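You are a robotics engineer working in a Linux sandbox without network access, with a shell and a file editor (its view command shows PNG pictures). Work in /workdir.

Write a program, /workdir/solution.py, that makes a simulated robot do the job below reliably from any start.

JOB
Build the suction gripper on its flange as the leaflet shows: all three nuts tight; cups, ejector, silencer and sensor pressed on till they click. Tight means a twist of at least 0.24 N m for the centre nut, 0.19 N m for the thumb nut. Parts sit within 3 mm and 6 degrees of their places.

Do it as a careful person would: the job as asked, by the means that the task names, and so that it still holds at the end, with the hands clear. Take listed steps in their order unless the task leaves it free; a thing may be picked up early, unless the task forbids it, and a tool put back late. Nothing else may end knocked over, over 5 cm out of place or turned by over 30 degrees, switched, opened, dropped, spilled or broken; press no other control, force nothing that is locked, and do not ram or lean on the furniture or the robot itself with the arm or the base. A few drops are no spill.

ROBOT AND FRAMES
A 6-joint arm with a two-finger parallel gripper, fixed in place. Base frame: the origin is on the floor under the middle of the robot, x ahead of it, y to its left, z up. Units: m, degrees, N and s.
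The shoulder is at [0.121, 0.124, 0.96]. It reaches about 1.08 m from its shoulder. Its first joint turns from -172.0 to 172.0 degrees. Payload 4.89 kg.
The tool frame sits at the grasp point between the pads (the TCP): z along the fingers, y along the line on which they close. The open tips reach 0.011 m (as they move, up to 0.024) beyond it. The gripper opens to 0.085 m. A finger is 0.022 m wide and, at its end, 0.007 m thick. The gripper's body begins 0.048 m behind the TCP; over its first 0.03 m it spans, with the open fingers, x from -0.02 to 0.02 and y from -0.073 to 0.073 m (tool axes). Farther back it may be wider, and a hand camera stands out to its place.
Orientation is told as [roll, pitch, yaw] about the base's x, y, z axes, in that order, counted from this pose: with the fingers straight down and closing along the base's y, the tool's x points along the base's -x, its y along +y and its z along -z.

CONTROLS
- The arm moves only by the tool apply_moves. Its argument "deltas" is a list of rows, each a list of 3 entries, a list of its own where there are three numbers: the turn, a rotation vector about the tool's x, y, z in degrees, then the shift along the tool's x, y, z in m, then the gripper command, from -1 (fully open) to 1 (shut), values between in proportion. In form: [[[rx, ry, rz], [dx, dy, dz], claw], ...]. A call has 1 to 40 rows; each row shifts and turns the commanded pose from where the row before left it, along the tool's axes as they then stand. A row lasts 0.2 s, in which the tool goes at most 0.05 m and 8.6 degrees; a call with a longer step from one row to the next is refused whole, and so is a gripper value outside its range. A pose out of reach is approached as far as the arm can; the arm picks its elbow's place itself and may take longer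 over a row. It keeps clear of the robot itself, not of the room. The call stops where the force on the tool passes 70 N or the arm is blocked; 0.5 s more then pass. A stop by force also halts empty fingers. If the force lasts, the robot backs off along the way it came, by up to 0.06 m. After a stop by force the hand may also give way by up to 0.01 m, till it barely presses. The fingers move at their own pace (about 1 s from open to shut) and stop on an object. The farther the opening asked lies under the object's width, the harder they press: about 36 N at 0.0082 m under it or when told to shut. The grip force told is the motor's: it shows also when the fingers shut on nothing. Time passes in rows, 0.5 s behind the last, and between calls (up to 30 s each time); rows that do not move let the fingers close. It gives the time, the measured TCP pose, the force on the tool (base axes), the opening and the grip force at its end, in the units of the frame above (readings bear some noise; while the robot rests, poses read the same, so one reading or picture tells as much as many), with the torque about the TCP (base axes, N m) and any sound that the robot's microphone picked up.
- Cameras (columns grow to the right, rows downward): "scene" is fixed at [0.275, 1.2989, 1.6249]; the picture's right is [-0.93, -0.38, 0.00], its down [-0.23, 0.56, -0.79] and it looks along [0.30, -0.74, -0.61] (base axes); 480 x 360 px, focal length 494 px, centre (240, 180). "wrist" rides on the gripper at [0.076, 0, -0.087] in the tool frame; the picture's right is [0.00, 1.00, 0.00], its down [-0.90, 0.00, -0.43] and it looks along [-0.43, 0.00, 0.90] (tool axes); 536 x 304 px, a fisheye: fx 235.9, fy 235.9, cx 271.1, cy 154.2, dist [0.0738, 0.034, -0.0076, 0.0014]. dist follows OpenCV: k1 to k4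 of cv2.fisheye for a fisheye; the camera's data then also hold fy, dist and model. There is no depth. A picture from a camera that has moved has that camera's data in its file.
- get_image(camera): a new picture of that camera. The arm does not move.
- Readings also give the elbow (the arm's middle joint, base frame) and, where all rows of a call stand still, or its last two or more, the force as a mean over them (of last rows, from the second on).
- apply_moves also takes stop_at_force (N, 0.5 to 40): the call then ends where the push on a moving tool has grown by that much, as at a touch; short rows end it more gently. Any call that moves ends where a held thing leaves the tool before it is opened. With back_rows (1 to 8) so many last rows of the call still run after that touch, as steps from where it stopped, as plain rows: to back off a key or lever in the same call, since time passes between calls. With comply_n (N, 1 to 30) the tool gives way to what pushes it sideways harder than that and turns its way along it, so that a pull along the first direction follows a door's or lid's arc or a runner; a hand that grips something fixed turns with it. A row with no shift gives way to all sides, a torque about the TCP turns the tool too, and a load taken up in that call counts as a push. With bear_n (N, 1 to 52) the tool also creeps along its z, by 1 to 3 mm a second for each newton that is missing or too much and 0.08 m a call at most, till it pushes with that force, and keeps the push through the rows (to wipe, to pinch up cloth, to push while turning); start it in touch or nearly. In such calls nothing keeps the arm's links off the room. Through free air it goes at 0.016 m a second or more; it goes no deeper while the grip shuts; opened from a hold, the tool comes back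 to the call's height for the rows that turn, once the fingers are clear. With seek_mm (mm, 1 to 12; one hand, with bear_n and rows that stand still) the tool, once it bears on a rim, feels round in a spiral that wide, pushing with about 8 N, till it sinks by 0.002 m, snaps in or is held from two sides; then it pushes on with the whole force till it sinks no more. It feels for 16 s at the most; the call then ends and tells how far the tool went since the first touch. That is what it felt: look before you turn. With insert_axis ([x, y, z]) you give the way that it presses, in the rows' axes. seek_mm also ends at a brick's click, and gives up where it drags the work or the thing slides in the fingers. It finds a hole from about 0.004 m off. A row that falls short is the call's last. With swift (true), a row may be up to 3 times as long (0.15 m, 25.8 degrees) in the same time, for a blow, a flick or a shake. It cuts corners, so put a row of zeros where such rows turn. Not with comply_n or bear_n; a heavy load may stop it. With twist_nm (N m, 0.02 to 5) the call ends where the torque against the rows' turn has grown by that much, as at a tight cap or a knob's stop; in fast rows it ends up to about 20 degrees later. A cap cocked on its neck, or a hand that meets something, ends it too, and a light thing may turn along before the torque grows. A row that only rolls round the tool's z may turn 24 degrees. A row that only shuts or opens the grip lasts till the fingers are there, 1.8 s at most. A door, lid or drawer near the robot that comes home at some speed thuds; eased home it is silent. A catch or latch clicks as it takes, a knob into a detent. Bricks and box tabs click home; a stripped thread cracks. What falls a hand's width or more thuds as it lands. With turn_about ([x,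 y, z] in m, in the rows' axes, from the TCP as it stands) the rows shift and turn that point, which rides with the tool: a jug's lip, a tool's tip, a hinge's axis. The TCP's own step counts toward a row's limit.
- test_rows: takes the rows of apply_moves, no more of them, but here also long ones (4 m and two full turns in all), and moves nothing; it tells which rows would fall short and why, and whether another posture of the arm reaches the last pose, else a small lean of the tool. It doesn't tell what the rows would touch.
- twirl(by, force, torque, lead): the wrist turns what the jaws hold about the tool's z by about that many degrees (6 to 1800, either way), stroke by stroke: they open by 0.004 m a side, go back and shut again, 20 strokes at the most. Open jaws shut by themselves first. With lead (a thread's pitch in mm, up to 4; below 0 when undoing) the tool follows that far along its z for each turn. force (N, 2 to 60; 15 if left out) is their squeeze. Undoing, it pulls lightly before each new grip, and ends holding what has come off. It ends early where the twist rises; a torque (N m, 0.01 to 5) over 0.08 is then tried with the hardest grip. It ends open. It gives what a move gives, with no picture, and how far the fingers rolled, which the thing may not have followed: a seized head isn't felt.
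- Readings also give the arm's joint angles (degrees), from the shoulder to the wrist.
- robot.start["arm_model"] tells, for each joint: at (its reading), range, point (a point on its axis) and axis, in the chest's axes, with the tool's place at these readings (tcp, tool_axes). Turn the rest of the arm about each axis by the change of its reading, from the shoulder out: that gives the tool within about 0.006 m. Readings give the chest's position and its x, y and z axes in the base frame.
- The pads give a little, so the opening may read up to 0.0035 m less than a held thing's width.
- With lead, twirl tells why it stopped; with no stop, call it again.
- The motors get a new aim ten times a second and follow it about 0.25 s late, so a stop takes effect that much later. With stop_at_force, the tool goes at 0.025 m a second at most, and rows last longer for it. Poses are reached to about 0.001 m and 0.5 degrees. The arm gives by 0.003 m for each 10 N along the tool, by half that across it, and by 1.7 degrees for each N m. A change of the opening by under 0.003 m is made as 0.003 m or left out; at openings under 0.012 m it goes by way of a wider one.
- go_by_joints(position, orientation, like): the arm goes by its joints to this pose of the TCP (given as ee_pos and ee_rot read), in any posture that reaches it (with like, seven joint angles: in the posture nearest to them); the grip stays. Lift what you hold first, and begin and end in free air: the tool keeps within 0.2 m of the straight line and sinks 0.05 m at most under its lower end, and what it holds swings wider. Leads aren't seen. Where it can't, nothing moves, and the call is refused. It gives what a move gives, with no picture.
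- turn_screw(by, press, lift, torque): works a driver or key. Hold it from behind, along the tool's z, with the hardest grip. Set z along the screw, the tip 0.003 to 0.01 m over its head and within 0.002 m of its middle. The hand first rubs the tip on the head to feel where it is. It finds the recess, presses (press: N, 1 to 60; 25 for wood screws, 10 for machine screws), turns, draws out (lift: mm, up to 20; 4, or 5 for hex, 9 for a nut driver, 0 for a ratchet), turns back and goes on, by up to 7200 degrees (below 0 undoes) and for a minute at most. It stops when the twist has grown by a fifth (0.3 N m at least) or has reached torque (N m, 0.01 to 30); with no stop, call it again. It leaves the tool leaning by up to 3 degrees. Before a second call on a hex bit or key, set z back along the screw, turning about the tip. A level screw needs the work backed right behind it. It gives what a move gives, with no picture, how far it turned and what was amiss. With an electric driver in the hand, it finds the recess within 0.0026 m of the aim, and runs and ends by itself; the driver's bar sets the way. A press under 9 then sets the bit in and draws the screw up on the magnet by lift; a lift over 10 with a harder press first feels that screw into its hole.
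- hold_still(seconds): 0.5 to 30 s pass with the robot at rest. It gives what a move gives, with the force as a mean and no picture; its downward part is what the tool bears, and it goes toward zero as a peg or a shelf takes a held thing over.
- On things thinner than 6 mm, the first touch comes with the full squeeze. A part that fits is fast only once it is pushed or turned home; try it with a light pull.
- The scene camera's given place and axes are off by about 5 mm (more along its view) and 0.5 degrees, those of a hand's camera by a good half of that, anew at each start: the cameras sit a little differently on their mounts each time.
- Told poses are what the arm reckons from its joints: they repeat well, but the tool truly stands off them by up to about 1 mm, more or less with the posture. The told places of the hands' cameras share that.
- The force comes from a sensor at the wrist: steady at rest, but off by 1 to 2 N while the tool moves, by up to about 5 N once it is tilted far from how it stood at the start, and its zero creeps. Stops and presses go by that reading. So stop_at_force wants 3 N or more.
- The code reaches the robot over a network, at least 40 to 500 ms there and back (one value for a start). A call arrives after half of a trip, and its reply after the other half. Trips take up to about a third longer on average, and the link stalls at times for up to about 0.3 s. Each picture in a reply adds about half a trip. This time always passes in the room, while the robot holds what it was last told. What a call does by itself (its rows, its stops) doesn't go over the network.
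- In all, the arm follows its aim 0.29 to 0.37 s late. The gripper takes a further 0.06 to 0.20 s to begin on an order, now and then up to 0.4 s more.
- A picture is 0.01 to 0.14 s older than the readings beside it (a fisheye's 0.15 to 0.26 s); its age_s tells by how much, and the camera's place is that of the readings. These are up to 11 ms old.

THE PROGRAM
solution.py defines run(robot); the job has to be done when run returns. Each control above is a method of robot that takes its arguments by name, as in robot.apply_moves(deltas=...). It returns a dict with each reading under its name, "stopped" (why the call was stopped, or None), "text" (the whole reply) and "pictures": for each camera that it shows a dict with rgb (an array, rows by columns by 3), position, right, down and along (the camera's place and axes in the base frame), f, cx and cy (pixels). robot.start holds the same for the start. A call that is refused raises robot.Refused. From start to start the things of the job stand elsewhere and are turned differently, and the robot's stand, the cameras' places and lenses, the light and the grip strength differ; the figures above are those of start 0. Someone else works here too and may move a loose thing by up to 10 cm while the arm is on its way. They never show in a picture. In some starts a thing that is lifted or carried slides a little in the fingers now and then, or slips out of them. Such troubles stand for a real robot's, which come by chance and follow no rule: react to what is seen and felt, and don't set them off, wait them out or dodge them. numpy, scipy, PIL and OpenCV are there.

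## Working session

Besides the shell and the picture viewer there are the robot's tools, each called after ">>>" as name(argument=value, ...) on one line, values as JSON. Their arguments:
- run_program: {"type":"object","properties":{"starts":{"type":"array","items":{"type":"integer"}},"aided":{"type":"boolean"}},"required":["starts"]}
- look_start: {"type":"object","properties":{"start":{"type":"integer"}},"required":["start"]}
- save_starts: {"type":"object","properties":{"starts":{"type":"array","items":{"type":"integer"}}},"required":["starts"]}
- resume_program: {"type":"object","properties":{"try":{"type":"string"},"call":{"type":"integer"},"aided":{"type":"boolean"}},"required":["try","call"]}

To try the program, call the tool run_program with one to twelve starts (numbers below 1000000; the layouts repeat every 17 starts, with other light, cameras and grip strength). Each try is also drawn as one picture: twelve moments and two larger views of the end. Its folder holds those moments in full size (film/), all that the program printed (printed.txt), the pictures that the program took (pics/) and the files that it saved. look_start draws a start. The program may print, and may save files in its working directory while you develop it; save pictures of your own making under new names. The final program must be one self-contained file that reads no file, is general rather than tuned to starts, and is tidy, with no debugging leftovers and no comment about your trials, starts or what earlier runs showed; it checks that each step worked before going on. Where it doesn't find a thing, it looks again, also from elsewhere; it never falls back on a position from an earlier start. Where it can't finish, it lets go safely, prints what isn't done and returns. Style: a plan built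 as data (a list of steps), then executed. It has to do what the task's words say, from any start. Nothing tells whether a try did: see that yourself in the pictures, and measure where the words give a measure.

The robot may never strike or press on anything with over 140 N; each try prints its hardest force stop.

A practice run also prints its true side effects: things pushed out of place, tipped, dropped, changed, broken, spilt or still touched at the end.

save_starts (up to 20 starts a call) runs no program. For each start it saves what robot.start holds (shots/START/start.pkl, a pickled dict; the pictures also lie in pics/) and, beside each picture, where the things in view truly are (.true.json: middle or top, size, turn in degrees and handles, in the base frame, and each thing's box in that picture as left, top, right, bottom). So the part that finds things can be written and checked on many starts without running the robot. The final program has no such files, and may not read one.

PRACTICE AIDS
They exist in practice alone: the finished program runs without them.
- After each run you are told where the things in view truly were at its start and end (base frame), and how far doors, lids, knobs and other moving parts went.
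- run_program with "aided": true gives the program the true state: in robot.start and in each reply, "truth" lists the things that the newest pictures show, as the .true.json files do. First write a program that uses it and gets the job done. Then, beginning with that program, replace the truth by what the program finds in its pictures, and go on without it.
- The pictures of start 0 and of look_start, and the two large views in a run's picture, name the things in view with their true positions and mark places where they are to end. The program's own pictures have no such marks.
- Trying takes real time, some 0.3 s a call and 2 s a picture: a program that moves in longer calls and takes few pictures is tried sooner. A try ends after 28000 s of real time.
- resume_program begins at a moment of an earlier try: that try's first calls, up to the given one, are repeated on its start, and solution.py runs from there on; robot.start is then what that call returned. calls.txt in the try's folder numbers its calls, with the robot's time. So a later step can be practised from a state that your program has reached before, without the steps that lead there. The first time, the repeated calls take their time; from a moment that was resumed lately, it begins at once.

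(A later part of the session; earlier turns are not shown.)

```bash
cd /workdir/dev; sed -n 384,424p p1_shapes.py; sed -n 1,45p p2_vision.py; cat p3_find.py
```

```text
        model = start["arm_model"]
        points = 1e3 * (np.array(model["point"]) + start["chest position"])
        side = np.array(model["axis"][1])
        flat = points - np.outer((points - points[0]) @ side, side)
        self.base = points[0]
        self.offsets = (points - points[0]) @ side
        self.upper, self.fore = (np.linalg.norm(flat[a] - flat[b]) for a, b in ((3, 1), (4, 3)))
        to_tcp = 1e3 * (np.array(model["tcp"]) - model["point"][5])
        self.wrist, self.hand = abs(to_tcp @ model["axis"][5]), abs(to_tcp @ model["axis"][6])

    def posture(self, pose, spare=12.0):
        """The last joint's angle and the corners of the arm from the elbow on; None without some reach to spare."""
        tool = pose.axes
        top = pose.at - self.hand * tool[:, 2]
        radius = apart(top, self.base)
        if radius < self.offsets[6] + 90:
            return None
        first = bearing(top - self.base) - np.degrees(np.arcsin(self.offsets[6] / radius))
        ahead, side, _ = turn(Z, first).T
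        outward = unit(np.cross(tool[:, 2], side))
        knuckle = top - self.wrist * outward
        r, h = (knuckle - self.base) @ ahead, knuckle[2] - self.base[2]
        span = np.hypot(r, h)
        if not 190 < span < self.upper + self.fore - spare:
            return None
        rise = np.arctan2(h, r) + np.arccos((span ** 2 + self.upper ** 2 - self.fore ** 2) / (2 * span * self.upper))
        elbow = self.base + self.upper * (np.cos(rise) * ahead + np.sin(rise) * Z) + self.offsets[3] * side
        last = bearing((-outward @ tool[:, 0], outward @ tool[:, 1]))
        last += 360 * round((first - pose.yaw - last) / 360)
        if abs(last) > 172 - spare:
            return None
        return last, np.array([elbow, knuckle + (self.offsets[4] - self.offsets[5]) * side, knuckle, top])

    def facing(self, point):
        """The yaw at which the last joint is mid-range over this point."""
        return bearing(point - self.base) - np.degrees(np.arcsin(min(1, self.offsets[6] / apart(point, self.base))))

    def unwound(self, pose):
        """The same pose with its yaw on the turn that the last joint can make."""
        middle = self.facing(pose.at)
        return replace(pose, yaw=middle + wrap(pose.yaw - middle))


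# ---------------------------------------------------------------- pictures

def sample(image, uv):
    """Bilinear look-up at any array of pixel places."""
    flat = uv.reshape(-1, 2).astype(np.float32)
    padded = np.resize(flat, (-(-len(flat) // 1024), 1024, 2))
    values = cv2.remap(image, padded, None, cv2.INTER_LINEAR, borderMode=cv2.BORDER_REPLICATE)
    return values.reshape((-1,) + image.shape[2:])[:len(flat)].reshape(uv.shape[:-1] + image.shape[2:])


def ramp(value, low, high):
    return np.clip((value - low) / (high - low), 0, 1)


# Per paint: log red/green and log blue/green against the bench, the tolerance, and the range of log brightness.
PAINTS = {"orange": (0.82, -0.52, 0.35, -2.0, 1.0), "blue": (-0.44, 0.54, 0.35, -2.0, 1.0),
          "green": (-0.47, -0.22, 0.25, -2.0, 1.0), "brown": (0.29, -0.47, 0.22, -1.4, 0.0),
          "yellow": (0.26, -0.9, 0.45, -0.5, 1.0), "brass": (0.2, -0.3, 1.2, -2.0, 1.0),
          "black": (0.07, 0.07, 0.17, -3.0, -0.45), "grey": (0.11, 0.11, 0.12, -2.0, 1.0),
          "metal": (0.11, 0.05, 0.12, -0.8, 1.0), "steel": (0.04, 0.04, 0.2, -1.1, 1.0)}


class View:
    """A picture with its camera. Colours are told against the bench's green, which cancels light and cast."""

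    def __init__(self, picture, mount=None, tool=None, opening=None):
        self.picture = picture
        self.mount = np.zeros(6) if mount is None else mount
        self.told_eye = 1e3 * np.array(picture["position"], float)
        self.told_axes = Rotation.from_matrix(
            np.array([picture["right"], picture["down"], picture["along"]], float).T).as_matrix()
        self.tool, self.opening, self.painted = tool, opening, {}
        rgb = cv2.GaussianBlur(np.asarray(picture["rgb"], np.float32), (0, 0), 0.7)
        logs = np.log(rgb + 6)
        colour = np.dstack([logs[..., 0] - logs[..., 1], logs[..., 2] - logs[..., 1], logs[..., 1]])
        bench = self.bench_colour(colour)
        self.colour = colour - bench
        self.foreign = self.unlike_bench()
        opponent = np.array([[0.4, 0.45, 0.15], [1.1, -1.1, 0], [0, -0.9, 0.9]], np.float32)
        self.signal = rgb @ opponent.T / np.exp(bench[2])
        gx, gy = (cv2.Sobel(self.signal, -1, *order, scale=0.125) for order in ((1, 0), (0, 1)))
        self.grain = np.dstack([(gx * gx).sum(2), (gx * gy).sum(2), (gy * gy).sum(2)])
        self.open = np.zeros(rgb.shape[:2], np.float32)


# ------------------------------------------------------------ finding parts

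def tipped(axis, *angles):
    return [turn(axis, angle) for angle in angles]


@dataclass(frozen=True, eq=False)
class Grip:
    """A point of the part that comes between the pads, its width there, and the axis of closing (None: any)."""
    centre: tuple
    width: float
    across: np.ndarray = None
    leaning: bool = True    # whether it also serves for fingers that lean


@dataclass(frozen=True)
class Sort:
    """What is known of a kind of part."""
    paint: str              # the colour that tells it in pictures
    top: float              # the height of the face on which it is felt
    fallen: list            # how it can rest besides upright
    grips: list             # where to hold it; the first is the one to mount it with
    straddle: float = 0.0   # the opening at which the finger tips pass a stud that stands out of that face
    period: float = 360.0   # the turn after which it is the same
    alike: tuple = ()       # turns after which it looks nearly the same
    ends: tuple = (0,)      # turns about a level axis after which it is the same

    def look_alikes(self, thing):
        return [thing] + [thing.moved(0, spin) for spin in self.alike]


SORTS = {
    "beam": Sort("orange", BEAM_THICK, tipped(X, 90, -90, 180),
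                 [Grip((x, 0, 9), 36, Y) for x in (0, -40, 40)] + [Grip((GROOVE_X, 0, 28), 6)],
                 straddle=14),
    "cross arm": Sort("metal", ARM_THICK, tipped(Y, 90, 167, 180),
                      [Grip((0, y, 11), 22, X) for y in (0, -28, 28)] + [Grip((0, POST_Y * i, 31), 7) for i in SIDES],
                      straddle=13, period=180),
    "centre nut": Sort("black", 22, tipped(Y, 90, 180), [Grip((0, 0, 13), 36)], alike=(180 * X,)),
    "ejector": Sort("green", EJECTOR_TOP, tipped(Y, 90, 180) + tipped(X, 90),
                    [Grip((0, 0, 13), 28, Y), Grip((0, 0, 13), 32, X)], period=180, alike=(90 * Z,)),
    "cup": Sort("blue", 25, tipped(Y, 77.5, 180), [Grip((0, 0, 18), 30)]),
    "sensor": Sort("yellow", 50, tipped(Y, 90, 180), [Grip((0, 0, 35), 16)]),
    "silencer": Sort("brown", 25, tipped(Y, 97, 180), [Grip((0, 0, 12), 18)]),
    "thumb nut": Sort("metal", 16, tipped(Y, 90, 180), [Grip((0, 0, 10), 25)], alike=(180 * X,)),
    "sleeve": Sort("metal", 24, tipped(Y, 90), [Grip((0, 0, 15), 16), Grip((0, 0, 12), 24, Z)],
                   straddle=12, ends=(0, 180)),
    "pin": Sort("steel", 28, tipped(Y, 90),
                [Grip((0, 0, 22.5), 8, leaning=False), Grip((0, 0, 18.5), 8), Grip((0, 0, 14), 28, Z)],
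                ends=(0, 180)),
}
PLAUSIBLE, FAINT = 0.42, 0.1     # the support that a new find needs, and a part where it was seen before
LEAFLET_LEAN = 30.0


def resting(kind, axes, level):
    """The part with these axes on the bench, its middle over the origin."""
    thing = Thing(kind, np.zeros(3), axes)
    return thing.moved(np.r_[-thing.middle[:2], level - thing.floor])


def overlap(a, b):
    if np.linalg.norm(a.middle - b.middle) > a.shape.radius + b.shape.radius:
        return False
    small, large = sorted((a, b), key=lambda thing: thing.shape.radius)
    return large.shape.depth(large.local(small.world(small.shape.points - 2 * small.shape.normals))).max() > -0.8


def showing(views, point, most=3, things=()):
    """The nearest views that show this point."""
    near = [view for view in views if view.unhidden(point[None], things)[0]]
    return sorted(near, key=lambda view: np.linalg.norm(view.eye - point))[:most]


def without(things, thing):
    return [other for other in things if other.kind != thing.kind or np.linalg.norm(other.middle - thing.middle) > 1]


def around(things, thing, margin=60):
    return [other for other in without(things, thing)
            if apart(other.middle, thing.middle) < other.shape.radius + thing.shape.radius + margin]


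def right_way_round(beam, views, others):
    """The beam's socket and nipple have the same outline from above, but only the nipple's top is yellow."""
    tops = beam.world([(SOCKET_X * side, 0, NIPPLE_TOP) for side in SIDES])
    lead = sum(np.diff(sample(view.colour, view.project(tops)) @ (-1, -1, 1))[0]
               for view in views if view.unhidden(tops, others).all())
    return beam.moved(0, 180 * Z) if lead < 0 else beam


def settled(thing, views, others):
    """The thing slid and turned on the bench till it fits, after its support."""
    thing = refine(thing, views, others, ON_BENCH, (5, 3, 2, 1.5))
    if thing.kind == "beam" and thing.upright:
        thing = right_way_round(thing, views, others)
    return support(thing, views, others), thing


class Search:
    """Looks for parts that rest on a patch of the bench; things that are known are blanked out of the views."""
    STEP = 2.5

    def __init__(self, views, known, axes, centre, half_x, half_y):
        self.views, self.known, self.axes, self.level = views, [], axes, centre[2]
        self.grid = ground_grid(centre, axes, half_x, half_y, self.STEP)
        self.bare = [view.open for view in views]
        self.blank(known)
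        self.clear = np.max([sample(view.open * (1 - view.foreign), view.project(self.grid))
                             * (apart(self.grid, view.eye) < 400) for view in views], axis=0)
        self.ground = self.outline()

    def outline(self):
        """The cells that are on the bench."""
        patches, _ = ndimage.label(ndimage.binary_opening(self.clear > 0.5, iterations=3))
        mask = np.zeros(patches.shape, np.uint8)
        if patches.any():
            cells = np.argwhere(patches == 1 + np.bincount(patches.ravel())[1:].argmax())
            cv2.fillConvexPoly(mask, cv2.convexHull(cells[:, ::-1].astype(np.int32)), 1)
        return ndimage.binary_erosion(mask, iterations=2)

    def blank(self, things):
        self.known += things
        self.bare = [bare * (1 - view.covered(things, 1)) for view, bare in zip(self.views, self.bare)]
        self.layers = {}

    def layer(self, paint, height):
        """How well the views agree that this paint is at this height over each cell."""
        if (paint, height) not in self.layers:
            total, weight, points = 0.0, 0.15, self.grid + height * Z
            for view, bare in zip(self.views, self.bare):
                seen, match = np.moveaxis(sample(np.dstack([bare, view.paint(paint)]), view.project(points)), -1, 0)
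                seen = seen * ramp(apart(points, view.eye), 420, 150)
                total, weight = total + seen * match, weight + seen
            self.layers[paint, height] = ((total / weight) ** 2).astype(np.float32)
        return self.layers[paint, height]

    def stencil(self, thing, solids, height):
        """The solids' section at this height, less a band round it."""
        half = self.STEP * np.ceil(thing.shape.radius / self.STEP + 4)
        cells = thing.local(ground_grid((self.level + height) * Z, self.axes, half, half, self.STEP))
        depth = np.max([solid.depth(cells) for solid in solids], axis=0)
        inside = depth > -0.5
        band = ndimage.binary_dilation(inside, iterations=4) & ~ndimage.binary_dilation(inside)
        return (inside / max(inside.sum(), 1) - 1.2 * band / max(band.sum(), 1)).astype(np.float32)

    def matches(self, thing, paint):
        """For each cell, how well the thing's solids of that paint would fit there."""
        solids = [solid for solid in thing.shape.solids if solid.paint == paint]
        height = 2 * round((thing.world(np.concatenate([s.hull for s in solids]))[:, 2].mean() - self.level) / 2)
        return cv2.filter2D(self.layer(paint, height), -1, self.stencil(thing, solids, height),
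                            borderType=cv2.BORDER_CONSTANT)

    def seeds(self, kind, axes, most):
        """Rough places of the part resting with these axes, with the range of its turn that is left open."""
        sort, model = SORTS[kind], resting(kind, axes, self.level)
        spun = model.shape.round and abs(axes[2, 2]) > 0.9
        step = 360.0 if spun else min(15.0, 600 / model.shape.radius)
        turned = [model.moved(0, yaw * Z) for yaw in spread(0, sort.period if model.upright else 360, step)]
        paints = set(model.shape.paints) if model.shape.round and not spun else [sort.paint]
        scores = np.array([sum(self.matches(thing, paint) for paint in paints) for thing in turned])
        best = scores.max(0) * self.ground
        peaks = np.argwhere((best == ndimage.maximum_filter(best, 7)) & (best > 0.08))
        for i, j in sorted(peaks, key=lambda cell: -best[tuple(cell)])[:most]:
            seed = turned[scores[:, i, j].argmax()].moved(self.grid[i, j] * (1, 1, 0))
            for alike in sort.look_alikes(seed) if model.upright or spun else (seed, seed.moved(0, 180 * Z)):
                yield alike, (0,) if spun else np.linspace(-step, step, 7)

    def fitted(self, seed, yaws):
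        others = around(self.known, seed)
        views = showing(self.views, seed.middle, things=others)
        return settled(align(seed, views, others, 6, 1.5, yaws), views, others)

    def find(self, kind, count, rests):
        """The best-supported parts of this kind that overlap nothing; they are known from then on."""
        if count < 1:
            return []
        most = count + round(4 + 150 / SHAPES[kind].radius)
        fits = [self.fitted(*seed) for axes in rests for seed in self.seeds(kind, axes, most)]
        found = []
        for score, thing in sorted(fits, key=lambda fit: -fit[0]):
            if score > PLAUSIBLE and len(found) < count and not any(overlap(thing, other) for other in self.known):
                found.append(thing)
                self.blank([thing])
        return found

    def leaflet(self):
        """The leaflet, by the straight front of the patch of bench that it hides behind the flange."""
        cells = ground_grid(np.zeros(3), np.eye(3), 250, 100, self.STEP)
        behind = (self.grid - self.grid.mean((0, 1))) @ self.axes[:, 1] > 0
        trials = []
        for yaw in range(-24, 25, 2):
            x, y, _ = np.moveaxis(cells @ turn(Z, yaw), -1, 0)
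            inside = (abs(x) < 212) & (y > 0) & (y < 25)
            band = (abs(x) < 240) & (y > -20) & (y < 25) & ~inside
            score = behind * cv2.filter2D(self.clear, -1, (band / band.sum() - inside / inside.sum()))
            trials.append((score.max(), yaw, self.grid.reshape(-1, 3)[score.argmax()]))
        _, yaw, foot = max(trials, key=lambda trial: trial[0])
        sheet = Thing("leaflet", foot, self.axes @ turn(Z, yaw) @ turn(X, -LEAFLET_LEAN))
        sheet = refine(sheet, showing(self.views, foot, 4), [], ON_BENCH, (6, 4, 3, 2), pivot=foot)
        self.blank([sheet])
        return sheet

    def clutter(self):
        """Points on whatever else stands in the patch, taken to be as high as a low tray."""
        strange = np.max([sample(view.open * view.foreign * (1 - view.covered(self.known, 5)), view.project(self.grid))
                          * (apart(self.grid, view.eye) < 400) for view in self.views], axis=0)
        cells = ndimage.binary_opening((strange > 0.5) & (self.clear < 0.3), iterations=1)
        rim = cells & ~ndimage.binary_erosion(cells)
        rim[::3, ::3] = cells[::3, ::3]
        return np.concatenate([self.grid[rim] + height * Z for height in (4, 11, 18, 25)])


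class Hunt:
    """Finds a fallen part in any pose, as the solid that fills what has changed between pairs of like views."""
    TRIALS, FILLED, BORNE_OUT = 600, 0.15, 0.09

    def __init__(self, kind, pairs, fixed, loose, level):
        self.kind, self.shape, self.paint, self.level = kind, SHAPES[kind], SORTS[kind].paint, level
        self.known, self.random = fixed + loose, np.random.default_rng(0)
        confusing = loose + [thing for thing in fixed if thing.kind in SORTS and SORTS[thing.kind].paint == self.paint]
        self.pairs = [(old, new, new.open * (1 - new.covered(confusing, 1)), new.depths(self.known))
                      for old, new in pairs]

    def filled(self, points, paint):
        """From 0 to 1: how well the views agree that something new with this paint is at these points."""
        total, weight = 0.0, 0.7
        for old, new, bare, depths in self.pairs:
            uv, distance = new.project(points), np.linalg.norm(points - new.eye, axis=-1)
            behind = sample(depths, uv) - distance
            seen = sample(bare, uv) * (behind > -2) * ramp(distance, 560, 300)
            match = np.where(behind < 100, *(sample(new.paint(paint, off_bench), uv) for off_bench in (True, False)))
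            total += seen * match * old.differs(points, sample(new.looks, uv))
            weight += seen
        return (total / weight) ** 2 * (points[..., 2] > self.level - 0.5)

    def scores(self, axes, middles):
        """For many poses: how well the part is filled, less how much is filled round it."""
        shape, total, count = self.shape, 0.0, 0
        for paint in set(shape.paints):
            which = np.flatnonzero(shape.paints == paint)
            most = 40 + round(shape.radius) if paint == self.paint else 14
            which = np.random.default_rng(0).permutation(which)[:most]
            for out, worth in ((-1.0, 1.0), (4.0, -0.6)):
                points = shape.points[which] + out * shape.normals[which] - shape.middle
                total += worth * self.filled(points @ axes.swapaxes(1, 2) + middles[:, None], paint).sum(1)
            count += len(which)
        return total / count

    def score(self, thing):
        return self.scores(thing.axes[None], thing.middle[None])[0]

    def climb(self, axes, middles, free):
        """The best pose that comes of shaking these poses ever more gently: freely, or else on their face."""
        sizes = np.ptp(self.shape.points, axis=0)
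        levers = np.sqrt((sizes ** 2).sum() - sizes ** 2)
        scales = np.array([[np.maximum(5, sizes / 10)], [1000 / np.maximum(40, levers)]])
        ways = np.ones((2, 1, 3)) if free else np.array([[X + Y], [Z]])
        for shake in np.geomspace(1, 0.05, 14):
            best = np.argsort(-self.scores(axes, middles))[:self.TRIALS // (10 if free else 40)].repeat(10)
            shakes = self.random.normal(0, shake, (2, len(best), 3)) * scales
            shakes[:, ::10] = 0
            shifts, twists = np.einsum("nij,knj->kni", axes[best], shakes) * ways
            axes, middles = turn(twists) @ axes[best], middles[best] + shifts
        return Thing(self.kind, middles[0] - axes[0] @ self.shape.middle, axes[0])

    def blobs(self, grid, step, most=4):
        """The middles of the largest changes over this patch of the bench."""
        heights = np.arange(3, 110, step)
        mass = np.dstack([self.filled(grid + height * Z, self.paint) ** 2 for height in heights])
        mass = ndimage.gaussian_filter(mass, min(self.shape.radius / 3, 20) / step, mode="constant")
        peaks = np.argwhere((mass == ndimage.maximum_filter(mass, 9)) & (mass > 0.1 * mass.max()))
        return [grid[i, j] + heights[k] * Z for i, j, k in sorted(peaks, key=lambda cell: -mass[tuple(cell)])[:most]]

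    def find(self, grid, step):
        """Rough poses in which the part fits something new, best first."""
        fits = []
        for blob in self.blobs(grid, step):
            axes = Rotation.random(4 * self.TRIALS, self.random).as_matrix()
            fits.append(self.climb(axes, blob + self.random.normal(0, self.shape.radius / 6, (len(axes), 3)), True))
        return sorted((fit for fit in fits if self.score(fit) > self.FILLED), key=self.score, reverse=True)

    def floor_under(self, point):
        tops = np.concatenate([thing.points[thing.shape.normals[:, 2] > 0.9] for thing in self.known])
        return tops[(apart(tops, point) < 5) & (tops[:, 2] < point[2]), 2].max(initial=self.level)

    def examine(self, rough, views):
        """The pose that closer views bear out best, if any: at rest on a face where that fits about as well."""
        others, options = around(self.known, rough), []
        length = rough.axes[:, np.ptp(self.shape.points, axis=0).argmax()]
        for flip, roll in product((0 * X, X), [0]) if self.shape.round else product((0 * X, Z), range(0, 360, 30)):
            fit = rough.moved(0, 180 * rough.axes @ flip).moved(0, roll * length)
            fit = align(fit, views, others, self.shape.radius / 8, self.shape.radius / 64)
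            fit = refine(fit, views, others, IN_SPACE, (6, 4, 3, 2, 1.5))
            options.append((self.score(fit) * support(fit, views, others) * (fit.floor > self.level - 3), fit))
        for axes in (np.eye(3), *SORTS[self.kind].fallen):
            middle = resting(self.kind, axes, self.floor_under(rough.middle)).middle + rough.middle * (1, 1, 0)
            yaws = turn(np.outer(np.arange(0, 360, 2), Z))
            rest = self.climb(yaws @ axes, np.tile(middle, (len(yaws), 1)), False)
            for end in range(0, 360, 180 if self.shape.round or self.shape.radius > 40 else 90):
                seed = rest.moved(0, end * Z)
                if self.score(seed) > 0.5 * self.score(rough):
                    score, fit = settled(align(seed, views, others, 4, 1, (-12, -6, -2, 0, 2, 6, 12)), views, others)
                    options.append((1.5 * self.score(fit) * score, fit))
        self.options = options
        merit, best = max(options, key=lambda option: option[0])
        return best if merit > self.BORNE_OUT else None
```

```bash
cd /workdir/dev; cat p4_room.py
```

```text
# ---------------------------------------------------------------- planning

ROUGH_BENCH_HEIGHT = 740.0
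TRAVEL_HEIGHT, WAY_GAP = 95.0, 12.0
LINK_RADIUS, PAD_DEPTH, FLOOR_GAP = 60.0, 5.0, 0.6
LEANS = range(-64, 45, 4)
SHOVE = 55.0
# How far the fingers lean, and how far off the middle of the pads the part then comes.
STRAIGHT, STANCES = [(0, 0)], [(lean, np.clip(lean / 6, -6, 6)) for lean in LEANS] + [(0, -7), (0, 7)]
# The costs of a grasp that nearly touches something else, and of one that is not to be tried.
SNUG, TOO_COSTLY = 28.0, 60.0


def bounds(thing):
    hull = thing.world(thing.shape.hull)
    return Block("grey", *np.stack([hull.min(0), hull.max(0)], 1))


def least_gap(blocks, points, far=40.0):
    low, high = np.min([b.low for b in blocks], 0) - far, np.max([b.high for b in blocks], 0) + far
    near = points[((points > low) & (points < high)).all(1)]
    return min(far, *(block.distance(near).min() for block in blocks)) if len(near) else far


def by_cost(options):
    """The options that are worth having, cheapest first; each begins with its cost."""
    return sorted((option for option in options if option[0] < TOO_COSTLY), key=lambda option: option[0])


@dataclass(frozen=True, eq=False)
class Grasp:
    """The hand comes down at the entry; that is beside the pose where something overhangs the part."""
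    pose: Pose
    entry: Pose
    grip: Grip
    opening: float
    cost: float


class Room:
    """What stands where, and the poses and ways that keep clear of it."""

    def __init__(self, reach):
        self.reach, self.level = reach, ROUGH_BENCH_HEIGHT
        self.fixed, self.loose, self.to_come = [], [], []
        self.lost, self.ever_lost, self.phantoms, self.failed_grasps = [], [], [], []
        self.clutter = np.empty((0, 3))

    @property
    def flange(self):
        return self.fixed[0]

    @property
    def things(self):
        return self.fixed + self.loose

    def lose(self, part):
        """The part is not as it was thought to be. The third time at one place, it is taken for a phantom."""
        self.loose = without(self.loose, part)
        if sum(overlap(part, earlier) for earlier in self.ever_lost) > 1:
            self.phantoms.append(part)
        self.ever_lost.append(part)
        self.lost.append(part)

    def stands(self, part):
        """Whether the part is upright on the bench."""
        return part.tilt < 3 and abs(part.origin[2] - self.level) < 2

    def undersides(self, also=()):
        return [thing.points[thing.shape.points[:, 2] < 0.1] for thing in [*self.fixed, *also]
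                if thing.kind in ("beam", "cross arm")]

    def covered(self, part, also=()):
        return any(underside[0, 2] > part.middle[2] and cdist(part.points[::5, :2], underside[:, :2]).min() < 5
                   for underside in self.undersides(also))

    def obstacles(self, but=None, also=(), from_above=True):
        """Points on all things. For a hand from above, what overhangs the bench counts all the way down."""
        things = [*self.things, *also]
        points = [self.clutter] + [thing.points for thing in (without(things, but) if but else things)]
        for underside in self.undersides(also) if from_above else ():
            points += [underside - drop * Z for drop in np.arange(9, underside[0, 2] - self.level, 9)]
        return np.concatenate(points)

    def gaps(self, pose, fingers, points, load=None, spare=12.0):
        """The least gap at the fingers, and at the rest of the arm with its load; None out of reach."""
        posture = self.reach.posture(pose, spare)
        if posture is None:
            return None
        local = pose.local(points[apart(points, pose.at) < 330])
        links = np.concatenate([np.linspace(a, b, 8) for a, b in zip(posture[1], posture[1][1:])])
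        tall = points[points[:, 2] > links[:, 2].min() - 100]
        body = min(least_gap(HAND_BLOCKS + ([] if load is None else [bounds(load)]), local),
                   min(pose.world(block.hull)[:, 2].min() for block in HAND_BLOCKS) - self.level,
                   cdist(links, tall).min(initial=links[:, 2].min() - self.level) - LINK_RADIUS)
        return least_gap(fingers, local), body

    def crowding(self, pose, opening, points, load=None):
        """A cost that grows as the hand comes near other things."""
        gaps = self.gaps(pose, finger_blocks(round(opening)), points, load)
        if not gaps or not self.reach.posture(pose.shifted(55 * Z), spare=4):
            return np.inf
        fingers, body = gaps
        return (max(0, 8 - fingers) * 0.5 + max(0, 3 - fingers) * 6 + max(0, 20 - body) * 0.2 + max(0, 6 - body) * 6
                + abs(self.reach.posture(pose)[0]) / 90)

    # Ways

    def hover(self, pose, fingers, load):
        """The lowest pose straight above from which the hand can go sideways."""
        points, best = self.obstacles(), pose
        for rise in range(20, 150, 10):
            gaps = self.gaps(pose.shifted(rise * Z), fingers, points, load, spare=3)
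            if gaps is None:
                break
            best = pose.shifted(rise * Z)
            if min(gaps) > WAY_GAP + 2 and best.at[2] > self.level + TRAVEL_HEIGHT:
                break
        return best

    def route(self, start, goal, fingers, load):
        """Corners of a way to the goal: the first that keeps clear, or else the roomiest."""
        points = self.obstacles()
        best, best_gap = None, 3.0
        for path in self.ways(start, goal, (0,) if load is None else (0.75, 0.5, 0.25, 0)):
            poses = [pose for a, b in zip([start] + path, path) for pose in a.steps_to(b, 15)]
            if all(self.reach.posture(pose, spare=2) for pose in poses):
                gap = np.inf
                for pose in poses[:-1]:
                    gap = min(gap, *self.gaps(pose, fingers, points, load, spare=2))
                    if gap <= best_gap:
                        break
                if gap > WAY_GAP:
                    return path
                if gap > best_gap:
                    best, best_gap = path, gap
        if best is None:
            raise Trouble("there is no clear way")
        return best

    def ways(self, start, goal, low_shares):
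        """Ways to try, lowest first; a load stays low over the bench for a share of the way."""
        yield [goal]
        for rise in (0, 25, 50, 90, 140):
            height = max(start.at[2], goal.at[2]) + rise
            a, b = (pose.shifted((height - pose.at[2]) * Z) for pose in (start, goal))
            for share in low_shares:
                top = a.toward(b, share)
                yield [top.shifted(start.at - a.at), top, b, goal][not share:]
            inner_a, inner_b = (replace(pose, at=self.drawn_in(pose.at)) for pose in (a, b))
            yield [inner_a, inner_b, goal]
            yield [a, inner_a, inner_b, b, goal]

    def drawn_in(self, point):
        """The point brought toward the robot, to where the hand can turn freely."""
        radius = apart(point, self.reach.base)
        return point + unit((point - self.reach.base) * (1, 1, 0)) * (np.clip(radius - 100, 450, 680) - radius)

    def viewpoint(self, target, distance, yaw, slant=23.0, lean=0.0, past=()):
        """A pose from which the camera sees the target past some things; the sight line slants from the fingers."""
        points, facing, options = self.obstacles(), self.reach.facing(target), []
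        yaws = [(yaw, 0), (facing, 5)] + [(facing + way, 60) for way in (-90, 90, 160)]
        for more, (way, cost), farther in product(range(0, 50, 8), yaws, (0, 50, 110)):
            pose = Pose(np.zeros(3), way, lean + more)
            eye = target - (distance + farther) * pose.axes @ turn(Y, -slant) @ Z
            hidden = any(thing.hides(target[None], eye)[0] for thing in past)
            options.append((cost + more + farther / 4 + 200 * hidden,
                            self.reach.unwound(pose.shifted(eye - pose.world(CAMERA_AT)))))
        for _, pose in sorted(options, key=lambda option: option[0]):
            if min(self.gaps(pose, FINGER_SWEEP, points) or [0]) > WAY_GAP + 2:
                return pose
        raise Trouble("there is no place to look from")

    # Grasps

    def holds(self, part, grips, stances):
        """Every way of having the part between the pads, with a cost for the way itself."""
        points = part.points
        for rank, grip in enumerate(grips):
            closing = np.cross(Z, part.axes[:, 2]) if grip.across is None else part.axes @ grip.across
            if grip.across is None and abs(part.axes[2, 2]) > 0.9:
                yaws = self.reach.facing(part.origin) + np.arange(0, 360, 15)
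            elif abs(closing[2]) < 0.25:
                yaws = bearing(closing) + np.array([-90, 90])
            else:
                continue
            tip, centre = tip_reach(grip.width), part.world(grip.centre)
            for yaw, (lean, aside) in product(yaws, stances):
                pose = Pose(np.zeros(3), yaw, lean)
                pose = pose.shifted(centre - pose.world((aside, 0, tip - PAD_DEPTH)))
                lowest = pose.world([(x, 0, tip) for x in (-11, 11)])[:, 2].min()
                pose = pose.shifted(max(0.0, part.floor + FLOOR_GAP - lowest) * Z)
                if (pose.local(centre)[2] < tip - 0.5 and (grip.leaning or not lean)
                        and (not rank or least_gap(finger_blocks(grip.width + 7), pose.local(points)) > 2)):
                    yield self.reach.unwound(pose), grip, 10 * bool(rank or aside) + 2 * rank + abs(lean) / 8

    def grasps(self, part, holds, most, also=()):
        """The cheapest grasps among these holds, for a hand from above; further things may be thought to be there."""
        if self.covered(part, also):
            return []
        points, best = self.obstacles(part, also), []
        near = apart(points, part.middle) < part.shape.radius + 30
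        points, near = points[~near | (points[:, 2] > part.floor + 0.5)], points[near]
        for pose, grip, cost in sorted(holds, key=lambda hold: hold[2]):
            cost += 12 * sum(failed.is_like(pose) for failed in self.failed_grasps)
            if ((len(best) < most or cost < best[-1].cost)
                    and least_gap(pad_sweeps(grip.width, grip.width + 7), pose.local(near)) > 0):
                options = by_cost((cost + more + self.crowding(pose, opening, points), opening)
                                  for opening, more in ((grip.width + 13, 0), (grip.width + 7, 2)))
                best += [Grasp(pose, pose, grip, opening, total) for total, opening in options[:1]]
                best = sorted(best, key=lambda grasp: grasp.cost)[:most]
        return best

    def straight_holds(self, part):
        """Holds of an upright part from straight above, in the grip to mount it with."""
        return self.holds(part, SORTS[part.kind].grips[:1], STRAIGHT) if part.upright else []

    def straight_grasp(self, part, also=()):
        return next(iter(self.grasps(part, self.straight_holds(part), 1, also)), None)

    def side_grasps(self, part, holds):
        """Grasps in which the leaning hand comes down beside the part and then goes in level."""
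        filled, bare, found = self.obstacles(part), self.obstacles(part, from_above=False), []
        for pose, grip, cost in holds:
            opening, load = grip.width + 10, part.seen_from(pose)
            entry = pose.shifted(-60 * unit(pose.axes[:, 2] * (1, 1, 0)) + 3 * Z)
            if abs(pose.lean) >= 24 and pose.lean % 8 == 0 and not self.covered(load.carried_by(entry)):
                cost += self.crowding(entry, opening, filled, load)
                if cost < TOO_COSTLY:
                    cost += max(self.crowding(on_way, opening, bare) for on_way in entry.steps_to(pose, 12))
                    found.append(Grasp(pose, entry, grip, opening, cost))
        return sorted((grasp for grasp in found if grasp.cost < TOO_COSTLY), key=lambda grasp: grasp.cost)

    def shoves(self, part):
        """Costs and ways on which the shut finger tips come in behind the part and push it toward more room."""
        filled, bare = self.obstacles(), self.obstacles(part, from_above=False)
        solid, plan = KDTree(bare[bare[:, 2] > part.floor + 0.5]), KDTree(filled[:, :2])
        for heading in self.flange.yaw + np.arange(0, 360, 22.5):
            way = turn(Z, heading) @ X
            now, *later = (solid.query(part.points + far * way)[0].min() for far in np.linspace(0, SHOVE, 6))
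            if min(later) < min(2.5, 0.7 * now):
                continue
            cramped = max(0, 40 - plan.query((part.points + SHOVE * way)[:, :2])[0].min()) / 2
            for side, lean in product((-90, 90, 180), (30, 0, -30, -45, -60)):
                pose = Pose(np.zeros(3), heading + side, lean)
                tips = pose.world([(x, y, tip_reach(0)) for x, y in product((-11, 11), (-7, 7))])
                start = self.reach.unwound(pose.shifted(
                    np.r_[(part.middle - tips.mean(0))[:2], part.floor + 2 - tips[:, 2].min()]))
                while least_gap(finger_blocks(0), start.local(part.points)) < 4:
                    start = start.shifted(-2 * way)
                entry, end = start.shifted(-75 * pose.axes[:, 2]), start.shifted((SHOVE + 4) * way)
                cost = cramped + self.crowding(entry, 0, filled)
                if cost < TOO_COSTLY:
                    path = entry.steps_to(start, 15) + start.steps_to(end, 15)
                    yield cost + max(self.crowding(on_way, 0, bare) for on_way in path), entry, start, end

    # Setting down

    def placings(self, load, place, opening, period, points):
        """Costs and poses, cheapest first, that bring the load to the place, turned by any multiple of the period."""
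        poses = (Pose.of(np.zeros(3), turn(Z, spin) @ place.axes @ load.axes.T) for spin in np.arange(0, 360, period))
        poses = (self.reach.unwound(pose.shifted(place.middle - pose.world(load.middle))) for pose in poses)
        return by_cost((self.crowding(pose, opening, points), pose) for pose in poses)

    def free_spots(self, part, count=6):
        """Places for the part (cost, spot, turn): roomy, near, within easy reach and off what is going to be built."""
        spots = ground_grid(self.flange.origin, self.flange.axes, 400, 170, 10).reshape(-1, 3)
        taken = np.concatenate([self.obstacles(part)] + [seat.points for seat in self.to_come])
        low, tall = KDTree(taken[:, :2]), KDTree(taken[taken[:, 2] > self.level + 55, :2])
        outline = (part.points - part.middle)[np.linspace(0, len(part.points) - 1, 24, dtype=int)]
        spins = np.arange(0, 180, 15 if part.shape.radius > 40 else 180)
        room = np.array([low.query((spots[:, None] + outline @ turn(Z, spin).T)[..., :2])[0].min(1) for spin in spins])
        costs = (np.maximum(0, 45 - room.max(0)) ** 2 / 40 + 20 * np.maximum(0, 12 - room.max(0))
                 + np.maximum(0, 95 - tall.query(spots[:, :2])[0]) ** 2 / 40 + apart(spots, part.middle) / 40
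                 + np.maximum(0, abs(apart(spots, self.reach.base) - 600) - 180) / 4)
        best = []
        for _ in range(count):
            i = costs.argmin()
            best.append((costs[i], spots[i] * (1, 1, 0), spins[room[:, i].argmax()] * Z))
            costs[apart(spots, spots[i]) < 70] = np.inf
        return best

    def swings(self, part, tilt):
        """Holds from which a turn about the pads brings the part to that tilt, each with the part as it then is."""
        for pose, grip, cost in self.holds(part, SORTS[part.kind].grips, STANCES):
            for swing in {tilt - part.tilt, part.tilt - tilt}:
                swung = part.moved(0, swing * pose.axes[:, 1])
                if LEANS[0] <= pose.lean - swing <= LEANS[-1] and abs(swung.tilt - tilt) < 3:
                    yield pose, grip, cost, swung

    def handy(self, part, points):
        """Whether the part can be taken well from where it is, to be mounted or else to be raised."""
        holds = self.straight_holds(part) if part.upright else self.swings(part, part.next_tilt)
        return any(self.crowding(pose, grip.width + 13, points) < (6 if part.upright else 15)
                   for pose, grip, *_ in holds)

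    def setting_down(self, load, axes, opening, spots, points):
        """Costs and poses that set the load down with these axes, where it can be taken again to good effect."""
        for cost, spot, spin in spots:
            place = resting(load.kind, turn(spin) @ axes, self.level).moved(spot)
            for crowding, pose in self.placings(load, place, opening, 180 if load.shape.radius > 40 else 15, points):
                if self.handy(load.carried_by(pose), points):
                    yield cost - spots[0][0] + crowding, pose
                    break

    def relaying(self, part):
        """The part, a grasp and a pose that bring it to a free spot, nearer to upright if that can be done; or None."""
        spots, points = self.free_spots(part), self.obstacles(part)
        options = []
        for turned in (part.moved(0, end * part.axes[:, 0]) for end in SORTS[part.kind].ends):
            forfeit = SNUG * (1 + self.handy(turned, points))
            for tilt in {turned.next_tilt, turned.tilt}:
                swung = {pose: (grip, cost, thing) for pose, grip, cost, thing in self.swings(turned, tilt)}
                holds = [(pose, grip, cost) for pose, (grip, cost, _) in swung.items()]
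                more = forfeit * (tilt > turned.next_tilt + 2)
                options += [(grasp.cost + more, turned, grasp, swung[grasp.pose][2].axes)
                            for grasp in self.grasps(turned, holds, 8) or self.side_grasps(turned, holds)]
        for _, turned, grasp, axes in sorted(options, key=lambda option: option[0]):
            for _, pose in by_cost(self.setting_down(turned.seen_from(grasp.pose), axes, grasp.opening, spots, points)):
                return turned, grasp, pose
        return None
```

```bash
cd /workdir/dev; cat p5_hand.py p9_dev.py f2.py mk.sh
```

```text
# ------------------------------------------------------------------ the hand

class Hand:
    """Speaks to the robot. It keeps track of the pose that it was last told, of its load and of what was heard."""

    def __init__(self, robot, room):
        self.robot, self.room = robot, room
        self.mount = np.zeros(6)
        self.asked = FULL_OPENING
        self.load = self.grasp = None
        self.heard = ""
        self.read(robot.start)
        self.aim_at, self.aim_axes = self.at, self.axes

    def read(self, reply):
        self.at = 1e3 * np.array(reply["ee_pos"], float)
        self.axes = Rotation.from_euler("xyz", reply["ee_rot"], degrees=True).as_matrix() @ FINGERS_DOWN
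        self.opening = 1e3 * reply["gripper_width"]
        self.heard += f" {reply.get('heard') or ''}"
        joints = reply["joint angles"]
        self.pose = Pose.of(self.at, self.axes, joints[0] - joints[-1])

    @property
    def claw(self):
        return 1 - 2 * self.asked / FULL_OPENING

    @property
    def aim(self):
        return Pose.of(self.aim_at, self.aim_axes, self.pose.yaw)

    @property
    def clicked(self):
        return "snap" in self.heard or "click" in self.heard

    @property
    def held(self):
        return self.load.carried_by(self)

    @property
    def fingers(self):
        """The space that the fingers may take up on a way."""
        return FINGER_SWEEP if self.load is None else finger_blocks(round(self.opening))

    def world(self, p):
        return np.asarray(p, float) @ self.axes.T + self.at

    def local(self, p):
        return (p - self.at) @ self.axes

    def call(self, control, free=False, **arguments):
        """Runs a control and tells why it stopped, if it did. Readings scatter, so a free move only nudges the aim."""
        try:
            reply = getattr(self.robot, control)(**arguments)
        except self.robot.Refused as refusal:
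            self.aim_at, self.aim_axes = self.at, self.axes
            raise Trouble(f"a move was refused: {refusal}") from refusal
        self.read(reply)
        gain = 0.5 if free and not reply["stopped"] and np.linalg.norm(self.at - self.aim_at) < 1.5 else 1.0
        twist = Rotation.from_matrix(self.axes @ self.aim_axes.T).as_rotvec(degrees=True)
        self.aim_at = self.aim_at + gain * (self.at - self.aim_at)
        self.aim_axes = turn(twist, 0.6 * gain if free and np.linalg.norm(twist) < 2 else 1.0) @ self.aim_axes
        if self.load is not None and not self.fits(self.grasp.grip):
            fallen, self.load = self.held, None
            self.room.lose(fallen)
            raise Trouble(f"the {fallen.kind} slipped out of the fingers")
        return reply["stopped"]

    def fits(self, grip):
        """Whether the opening is that of this grip; soft parts give."""
        return 0.65 * grip.width - 1 < self.opening < grip.width + 2.5

    def row_to(self, pose):
        spin = Rotation.from_matrix(self.aim_axes.T @ pose.axes).as_rotvec(degrees=True)
        shift = (pose.at - self.aim_at) @ self.aim_axes
        self.aim_at, self.aim_axes = pose.at, pose.axes
        return [spin.tolist(), (shift / 1e3).tolist(), self.claw]

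    def roll(self, angles, **options):
        """A row for each turn about the fingers' axis."""
        rows = [[[0.0, 0.0, angle], [0.0] * 3, self.claw] for angle in angles]
        return self.call("apply_moves", free=not options, deltas=rows, **options)

    def rest(self, rows, **options):
        return self.roll([0.0] * rows, **options)

    def move(self, *path, step=45.0, **options):
        """Goes through the poses in straight lines, and tells why it stopped, if it did."""
        poses = []
        for a, b in zip((self.pose,) + path, path):
            poses += poses[-1:] + a.steps_to(b, step)
        for first in range(0, len(poses), 40):
            rows = [self.row_to(pose) for pose in poses[first:first + 40]]
            stopped = self.call("apply_moves", free=True, deltas=rows, **options)
            if stopped:
                return stopped
        return None

    def travel(self, goal):
        stopped = self.move(*self.room.route(self.pose, goal, self.fingers, self.load))
        if stopped:
            raise Trouble(f"the way was cut short: {stopped}")

    def hover(self, pose):
        return self.room.hover(pose, self.fingers, self.load)

    def rise(self, **options):
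        stopped = self.move(self.hover(self.pose), step=20, **options)
        if stopped:
            raise Trouble(f"rising was cut short: {stopped}")

    def touch(self, pose, beyond=4.0):
        """Goes down to a pose where a touch is due, gently at the end; tells whether there was one."""
        return bool(self.move(pose.shifted(4 * Z), step=5, stop_at_force=5)
                    or self.move(pose.shifted(-beyond * Z), step=1.5, stop_at_force=4))

    def ask_opening(self, opening):
        """The fingers go there during the next move."""
        self.asked = float(np.clip(opening, 0, FULL_OPENING))

    def await_fingers(self):
        if abs(self.opening - self.asked) > 2.5:
            self.rest(4)

    def set_opening(self, opening):
        self.ask_opening(opening)
        self.rest(1)

    def look(self, target, distance, yaw=None, **aim):
        return self.look_from(self.room.viewpoint(target, distance, self.pose.yaw if yaw is None else yaw, **aim))

    def look_from(self, pose):
        """A picture is older than its readings, so the arm rests a moment before it."""
        self.ask_opening(FULL_OPENING)
        self.travel(pose)
        self.rest(1)
        picture = self.robot.get_image(camera="wrist")["pictures"]["wrist"]
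        return View(picture, self.mount, self.pose, round(self.opening))

    def overview(self):
        return View(self.robot.get_image(camera="scene")["pictures"]["scene"])

    def grip(self, part, grasp):
        """Closes the fingers on the part, which they bring to the middle and square to the pads."""
        self.ask_opening(grasp.opening)
        self.travel(self.hover(grasp.entry))
        self.await_fingers()
        way = [grasp.pose] if grasp.entry is grasp.pose else [grasp.entry, grasp.pose]
        if self.move(*way, step=5, stop_at_force=6) and np.linalg.norm(self.at - grasp.pose.at) > 2:
            self.room.failed_grasps.append(grasp.pose)
            self.room.lose(part)
            self.move(replace(grasp.entry, at=np.r_[grasp.entry.at[:2], self.at[2] + 3]), step=10)
            raise Trouble(f"the fingers met something at the {part.kind}")
        self.set_opening(0)
        self.grasp = grasp
        self.room.loose = without(self.room.loose, part)
        if not self.fits(grasp.grip):
            self.room.failed_grasps.append(grasp.pose)
            self.room.lose(part)
            self.set_opening(grasp.opening)
            self.move(grasp.entry, step=10)
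            raise Trouble(f"the {part.kind} was not between the fingers")
        load = part.seen_from(self)
        load = load.moved(-load.world(grasp.grip.centre)[1] * Y)
        if grasp.grip.across is not None:
            skew = wrap(90 - bearing(load.axes @ grasp.grip.across), 180)
            load = load.moved(0, skew * Z, load.world(grasp.grip.centre))
        if load.shape.round and part.upright:
            load = load.moved(0, load.axes[:, 2] * bearing(X @ load.axes))
        self.load = load

    def take(self, part, grasp):
        self.grip(part, grasp)
        if grasp.entry is not grasp.pose:
            self.move(grasp.entry, step=5)
        self.rise()

    def shove(self, entry, start, end):
        """Pushes with the shut finger tips, and comes back the same way."""
        self.set_opening(0)
        self.travel(self.hover(entry))
        if not self.move(entry, start, step=8, stop_at_force=6):
            self.move(end, step=4, stop_at_force=8)
            self.move(start, step=10)
        self.move(entry, step=10)
        self.rise()

    def let_go(self):
        self.load = None
        self.set_opening(self.grasp.opening)
        self.rise()

    def set_down(self, pose):
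        self.travel(self.hover(pose))
        self.touch(pose)
        put = self.held
        self.room.loose.append(resting(put.kind, put.axes, self.room.level).moved(put.middle * (1, 1, 0)))
        self.let_go()

    def recover(self):
        """Leaves the hand clear and empty: what it holds goes back on the bench."""
        self.rest(4)
        if self.load is None:
            self.set_opening(max(self.asked, self.opening + 6))
            self.rise()
            return
        self.rise(stop_at_force=25)
        room, held = self.room, self.held
        puts = by_cost(room.setting_down(self.load, held.axes, self.grasp.opening, room.free_spots(held),
                                         room.obstacles()))
        self.set_down(puts[0][1] if puts else self.grasp.entry)


import pickle as _pickle, functools as _ft, traceback as _tb
_now = [0.0]
def _fmt(x):
    if isinstance(x, np.ndarray): return np.array2string(np.round(x, 1), separator=",").replace(" ", "")
    if isinstance(x, float): return f"{x:.2f}"
    if isinstance(x, Thing): return f"<{x.kind} {_fmt(x.origin)} t{x.tilt}>"
    if isinstance(x, Step): return x.title
    if isinstance(x, Pose): return f"<P {_fmt(x.at)} y{x.yaw:.0f} L{x.lean:.0f}>"
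    if isinstance(x, Grasp): return f"<G L{x.pose.lean:.0f} c{x.cost:.0f}{' SIDE' * (x.entry is not x.pose)}>"
    return str(x)
def note(*a):
    with open("log.txt", "a") as o: o.write(f"{_now[0]:.0f} " + " ".join(map(_fmt, a)) + "\n")
def _wrap(cls, name, before=None, after=None):
    f = getattr(cls, name)
    @_ft.wraps(f)
    def g(self, *a, **k):
        if before: before(self, *a, **k)
        r = f(self, *a, **k)
        if after: after(self, r, *a, **k)
        return r
    setattr(cls, name, g)
def _read(self, r, reply):
    _now[0] = reply["time_s"]; self.reply = reply
    if reply.get("heard"): note("    heard", reply["heard"])
    s = reply.get("stopped")
    if s and not any(k in s for k in ("it sank and bears", "changed by as much", "rose to the torque")): note("    stopped", s[:150])
def _called(self, r, control, free=False, **k):
    if control == "twirl" or "bear_n" in k:
        note("   ", control if control == "twirl" else "seek" if "seek_mm" in k else f"bear{k['bear_n']}", self.at - self._was, "w", self.opening, "F", np.array(self.reply["ft_force"]), self.reply.get("fingers rolled", ""), (r or "")[:30])
def _keep(self, view, *a, **k):
    raw = lambda t: [raw(u) for u in t] if isinstance(t, list) else (t.kind, t.origin.copy(), t.axes.copy())
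    with open("kept.pkl", "ab") as o:
        _pickle.dump((_now[0], view.picture, view.mount.copy(), view.tool.at, view.tool.yaw, view.tool.lean, view.opening, raw([self.room.loose, self.room.fixed]), self.room.clutter, self.room.level), o)
    self._view = view
_wrap(Hand, "read", after=_read)
_wrap(Hand, "call", before=lambda s, *a, **k: setattr(s, "_was", s.at), after=_called)
_wrap(Hand, "look_from", after=_keep)
_wrap(Hand, "grip", after=lambda s, r, p, g: note("  grip", p.kind, g, "w", s.opening, "off", s.local(g.pose.at)))
_wrap(Hand, "set_down", before=lambda s, p: note("  set_down", s.load.kind, p))
_wrap(Hand, "recover", before=lambda s: note("  RECOVER", s.load))
_wrap(Room, "lose", before=lambda s, p: note("  LOSE", p))
_wrap(Scout, "get_bearings", after=lambda s, r: note("flange", s.room.flange, s.hand.mount, {k: s.missing(k) for k in SORTS if s.missing(k)}))
_wrap(Scout, "confirm", before=lambda s, p: setattr(s, "_o", p.origin.copy()), after=lambda s, r, p: note("  confirm", p.kind, r, *((r.origin - s._o, support(r, [s.hand._view], around(s.room.things, r))) if r else ())))
_wrap(Scout, "search_round", before=lambda s, p: note("  LOOK ROUND", p))
_wrap(Scout, "hunt", before=lambda s, k, c, *a, **kw: note("  HUNT", k, c, *a))
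_wrap(Hunt, "find", after=lambda s, r, *a: note("  rough", *[x for q in r for x in (q.middle, q.tilt, s.score(q))]))
_wrap(Hunt, "examine", after=lambda s, r, *a: note("  examined", r and r.middle, r and r.tilt, " ".join(f"{t.tilt}:{v:.2f}" for v, t in s.options)))
_wrap(Scout, "survey", before=lambda s, *a: note("  survey", *a))
_wrap(Scout, "measure", before=lambda s, p: setattr(s, "_o", (p.origin.copy(), p.yaw)), after=lambda s, r, p: note("  measure", p.kind, p.origin - s._o[0], p.yaw - s._o[1]))
_wrap(Fitter, "carry_out", before=lambda s, st: note("STEP", st))
_wrap(Fitter, "lower", after=lambda s, r, st, seat: note("  lowered", s.hand.held.origin - seat.origin, "w", s.hand.opening))
_wrap(Fitter, "feel", after=lambda s, r, st, seat, **k: note("  feel", st.kind, r, k or ""))
_wrap(Fitter, "undo", before=lambda s, st, p: note("  UNDO", p))
_print = print
def print(*a):
    note("PRINT", *a); _print(*a)
_persist = Fitter.persist
def _p(self, *a):
    try: return _persist(self, *a)
    except GiveUp: raise
    except Exception: note("CRASH", _tb.format_exc()); raise
Fitter.persist = _p


import random as _random
_rng = _random.Random()
_P = 0.2
_state = {"seeded": False, "due": None}
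_take, _call = Hand.take, Hand.call
def _take2(self, part, grasp):
    if not _state["seeded"]:
        _rng.seed(round(self.room.flange.origin[0] * 1000)); _state["seeded"] = True
    _state["due"] = None
    if _rng.random() < _P * (0.4 if _state.get("just") else 1):
        _state["due"] = _rng.choice([0, 1, 1, 1]), _rng.random()
    _state["just"] = False
    _state["n"] = 0
    return _take(self, part, grasp)
def _call2(self, control, free=False, **k):
    due = _state["due"]
    if due and self.load is not None and control == "apply_moves" and "stop_at_force" not in k and "bear_n" not in k and len(k["deltas"]) > 1:
        if _state["n"] == due[0]:
            _state["due"] = None; _state["just"] = True
            rows = k["deltas"]; i = len(rows) - 2 if due[0] == 0 else int(due[1] * len(rows))
            claw = max(-1, 1 - 2 * (self.grasp.grip.width + 10) / 85)
            rows = [r if j < i else [r[0], r[1], claw] for j, r in enumerate(rows[:i + 5])]
            rows += [[[0, 0, 0], [0, 0, 0], claw]] * (i + 5 - len(rows))
            reply = self.robot.apply_moves(deltas=rows[:40]); self.read(reply)
            self.aim_at, self.aim_axes = self.at, self.axes
            note("  DROP", self.held)
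            fallen, self.load = self.held, None
            self.room.lose(fallen)
            raise Trouble(f"the {fallen.kind} slipped out of the fingers (forced)")
        _state["n"] += 1
    return _call(self, control, free, **k)
Hand.take, Hand.call = _take2, _call2
cd /workdir/dev
if [ "$1" = final ]; then cat p[0-8]_*.py > ../solution.py; else cat p[0-9]_*.py $1 > ../solution.py; fi
python -c "import ast;ast.parse(open('/workdir/solution.py').read())"
```

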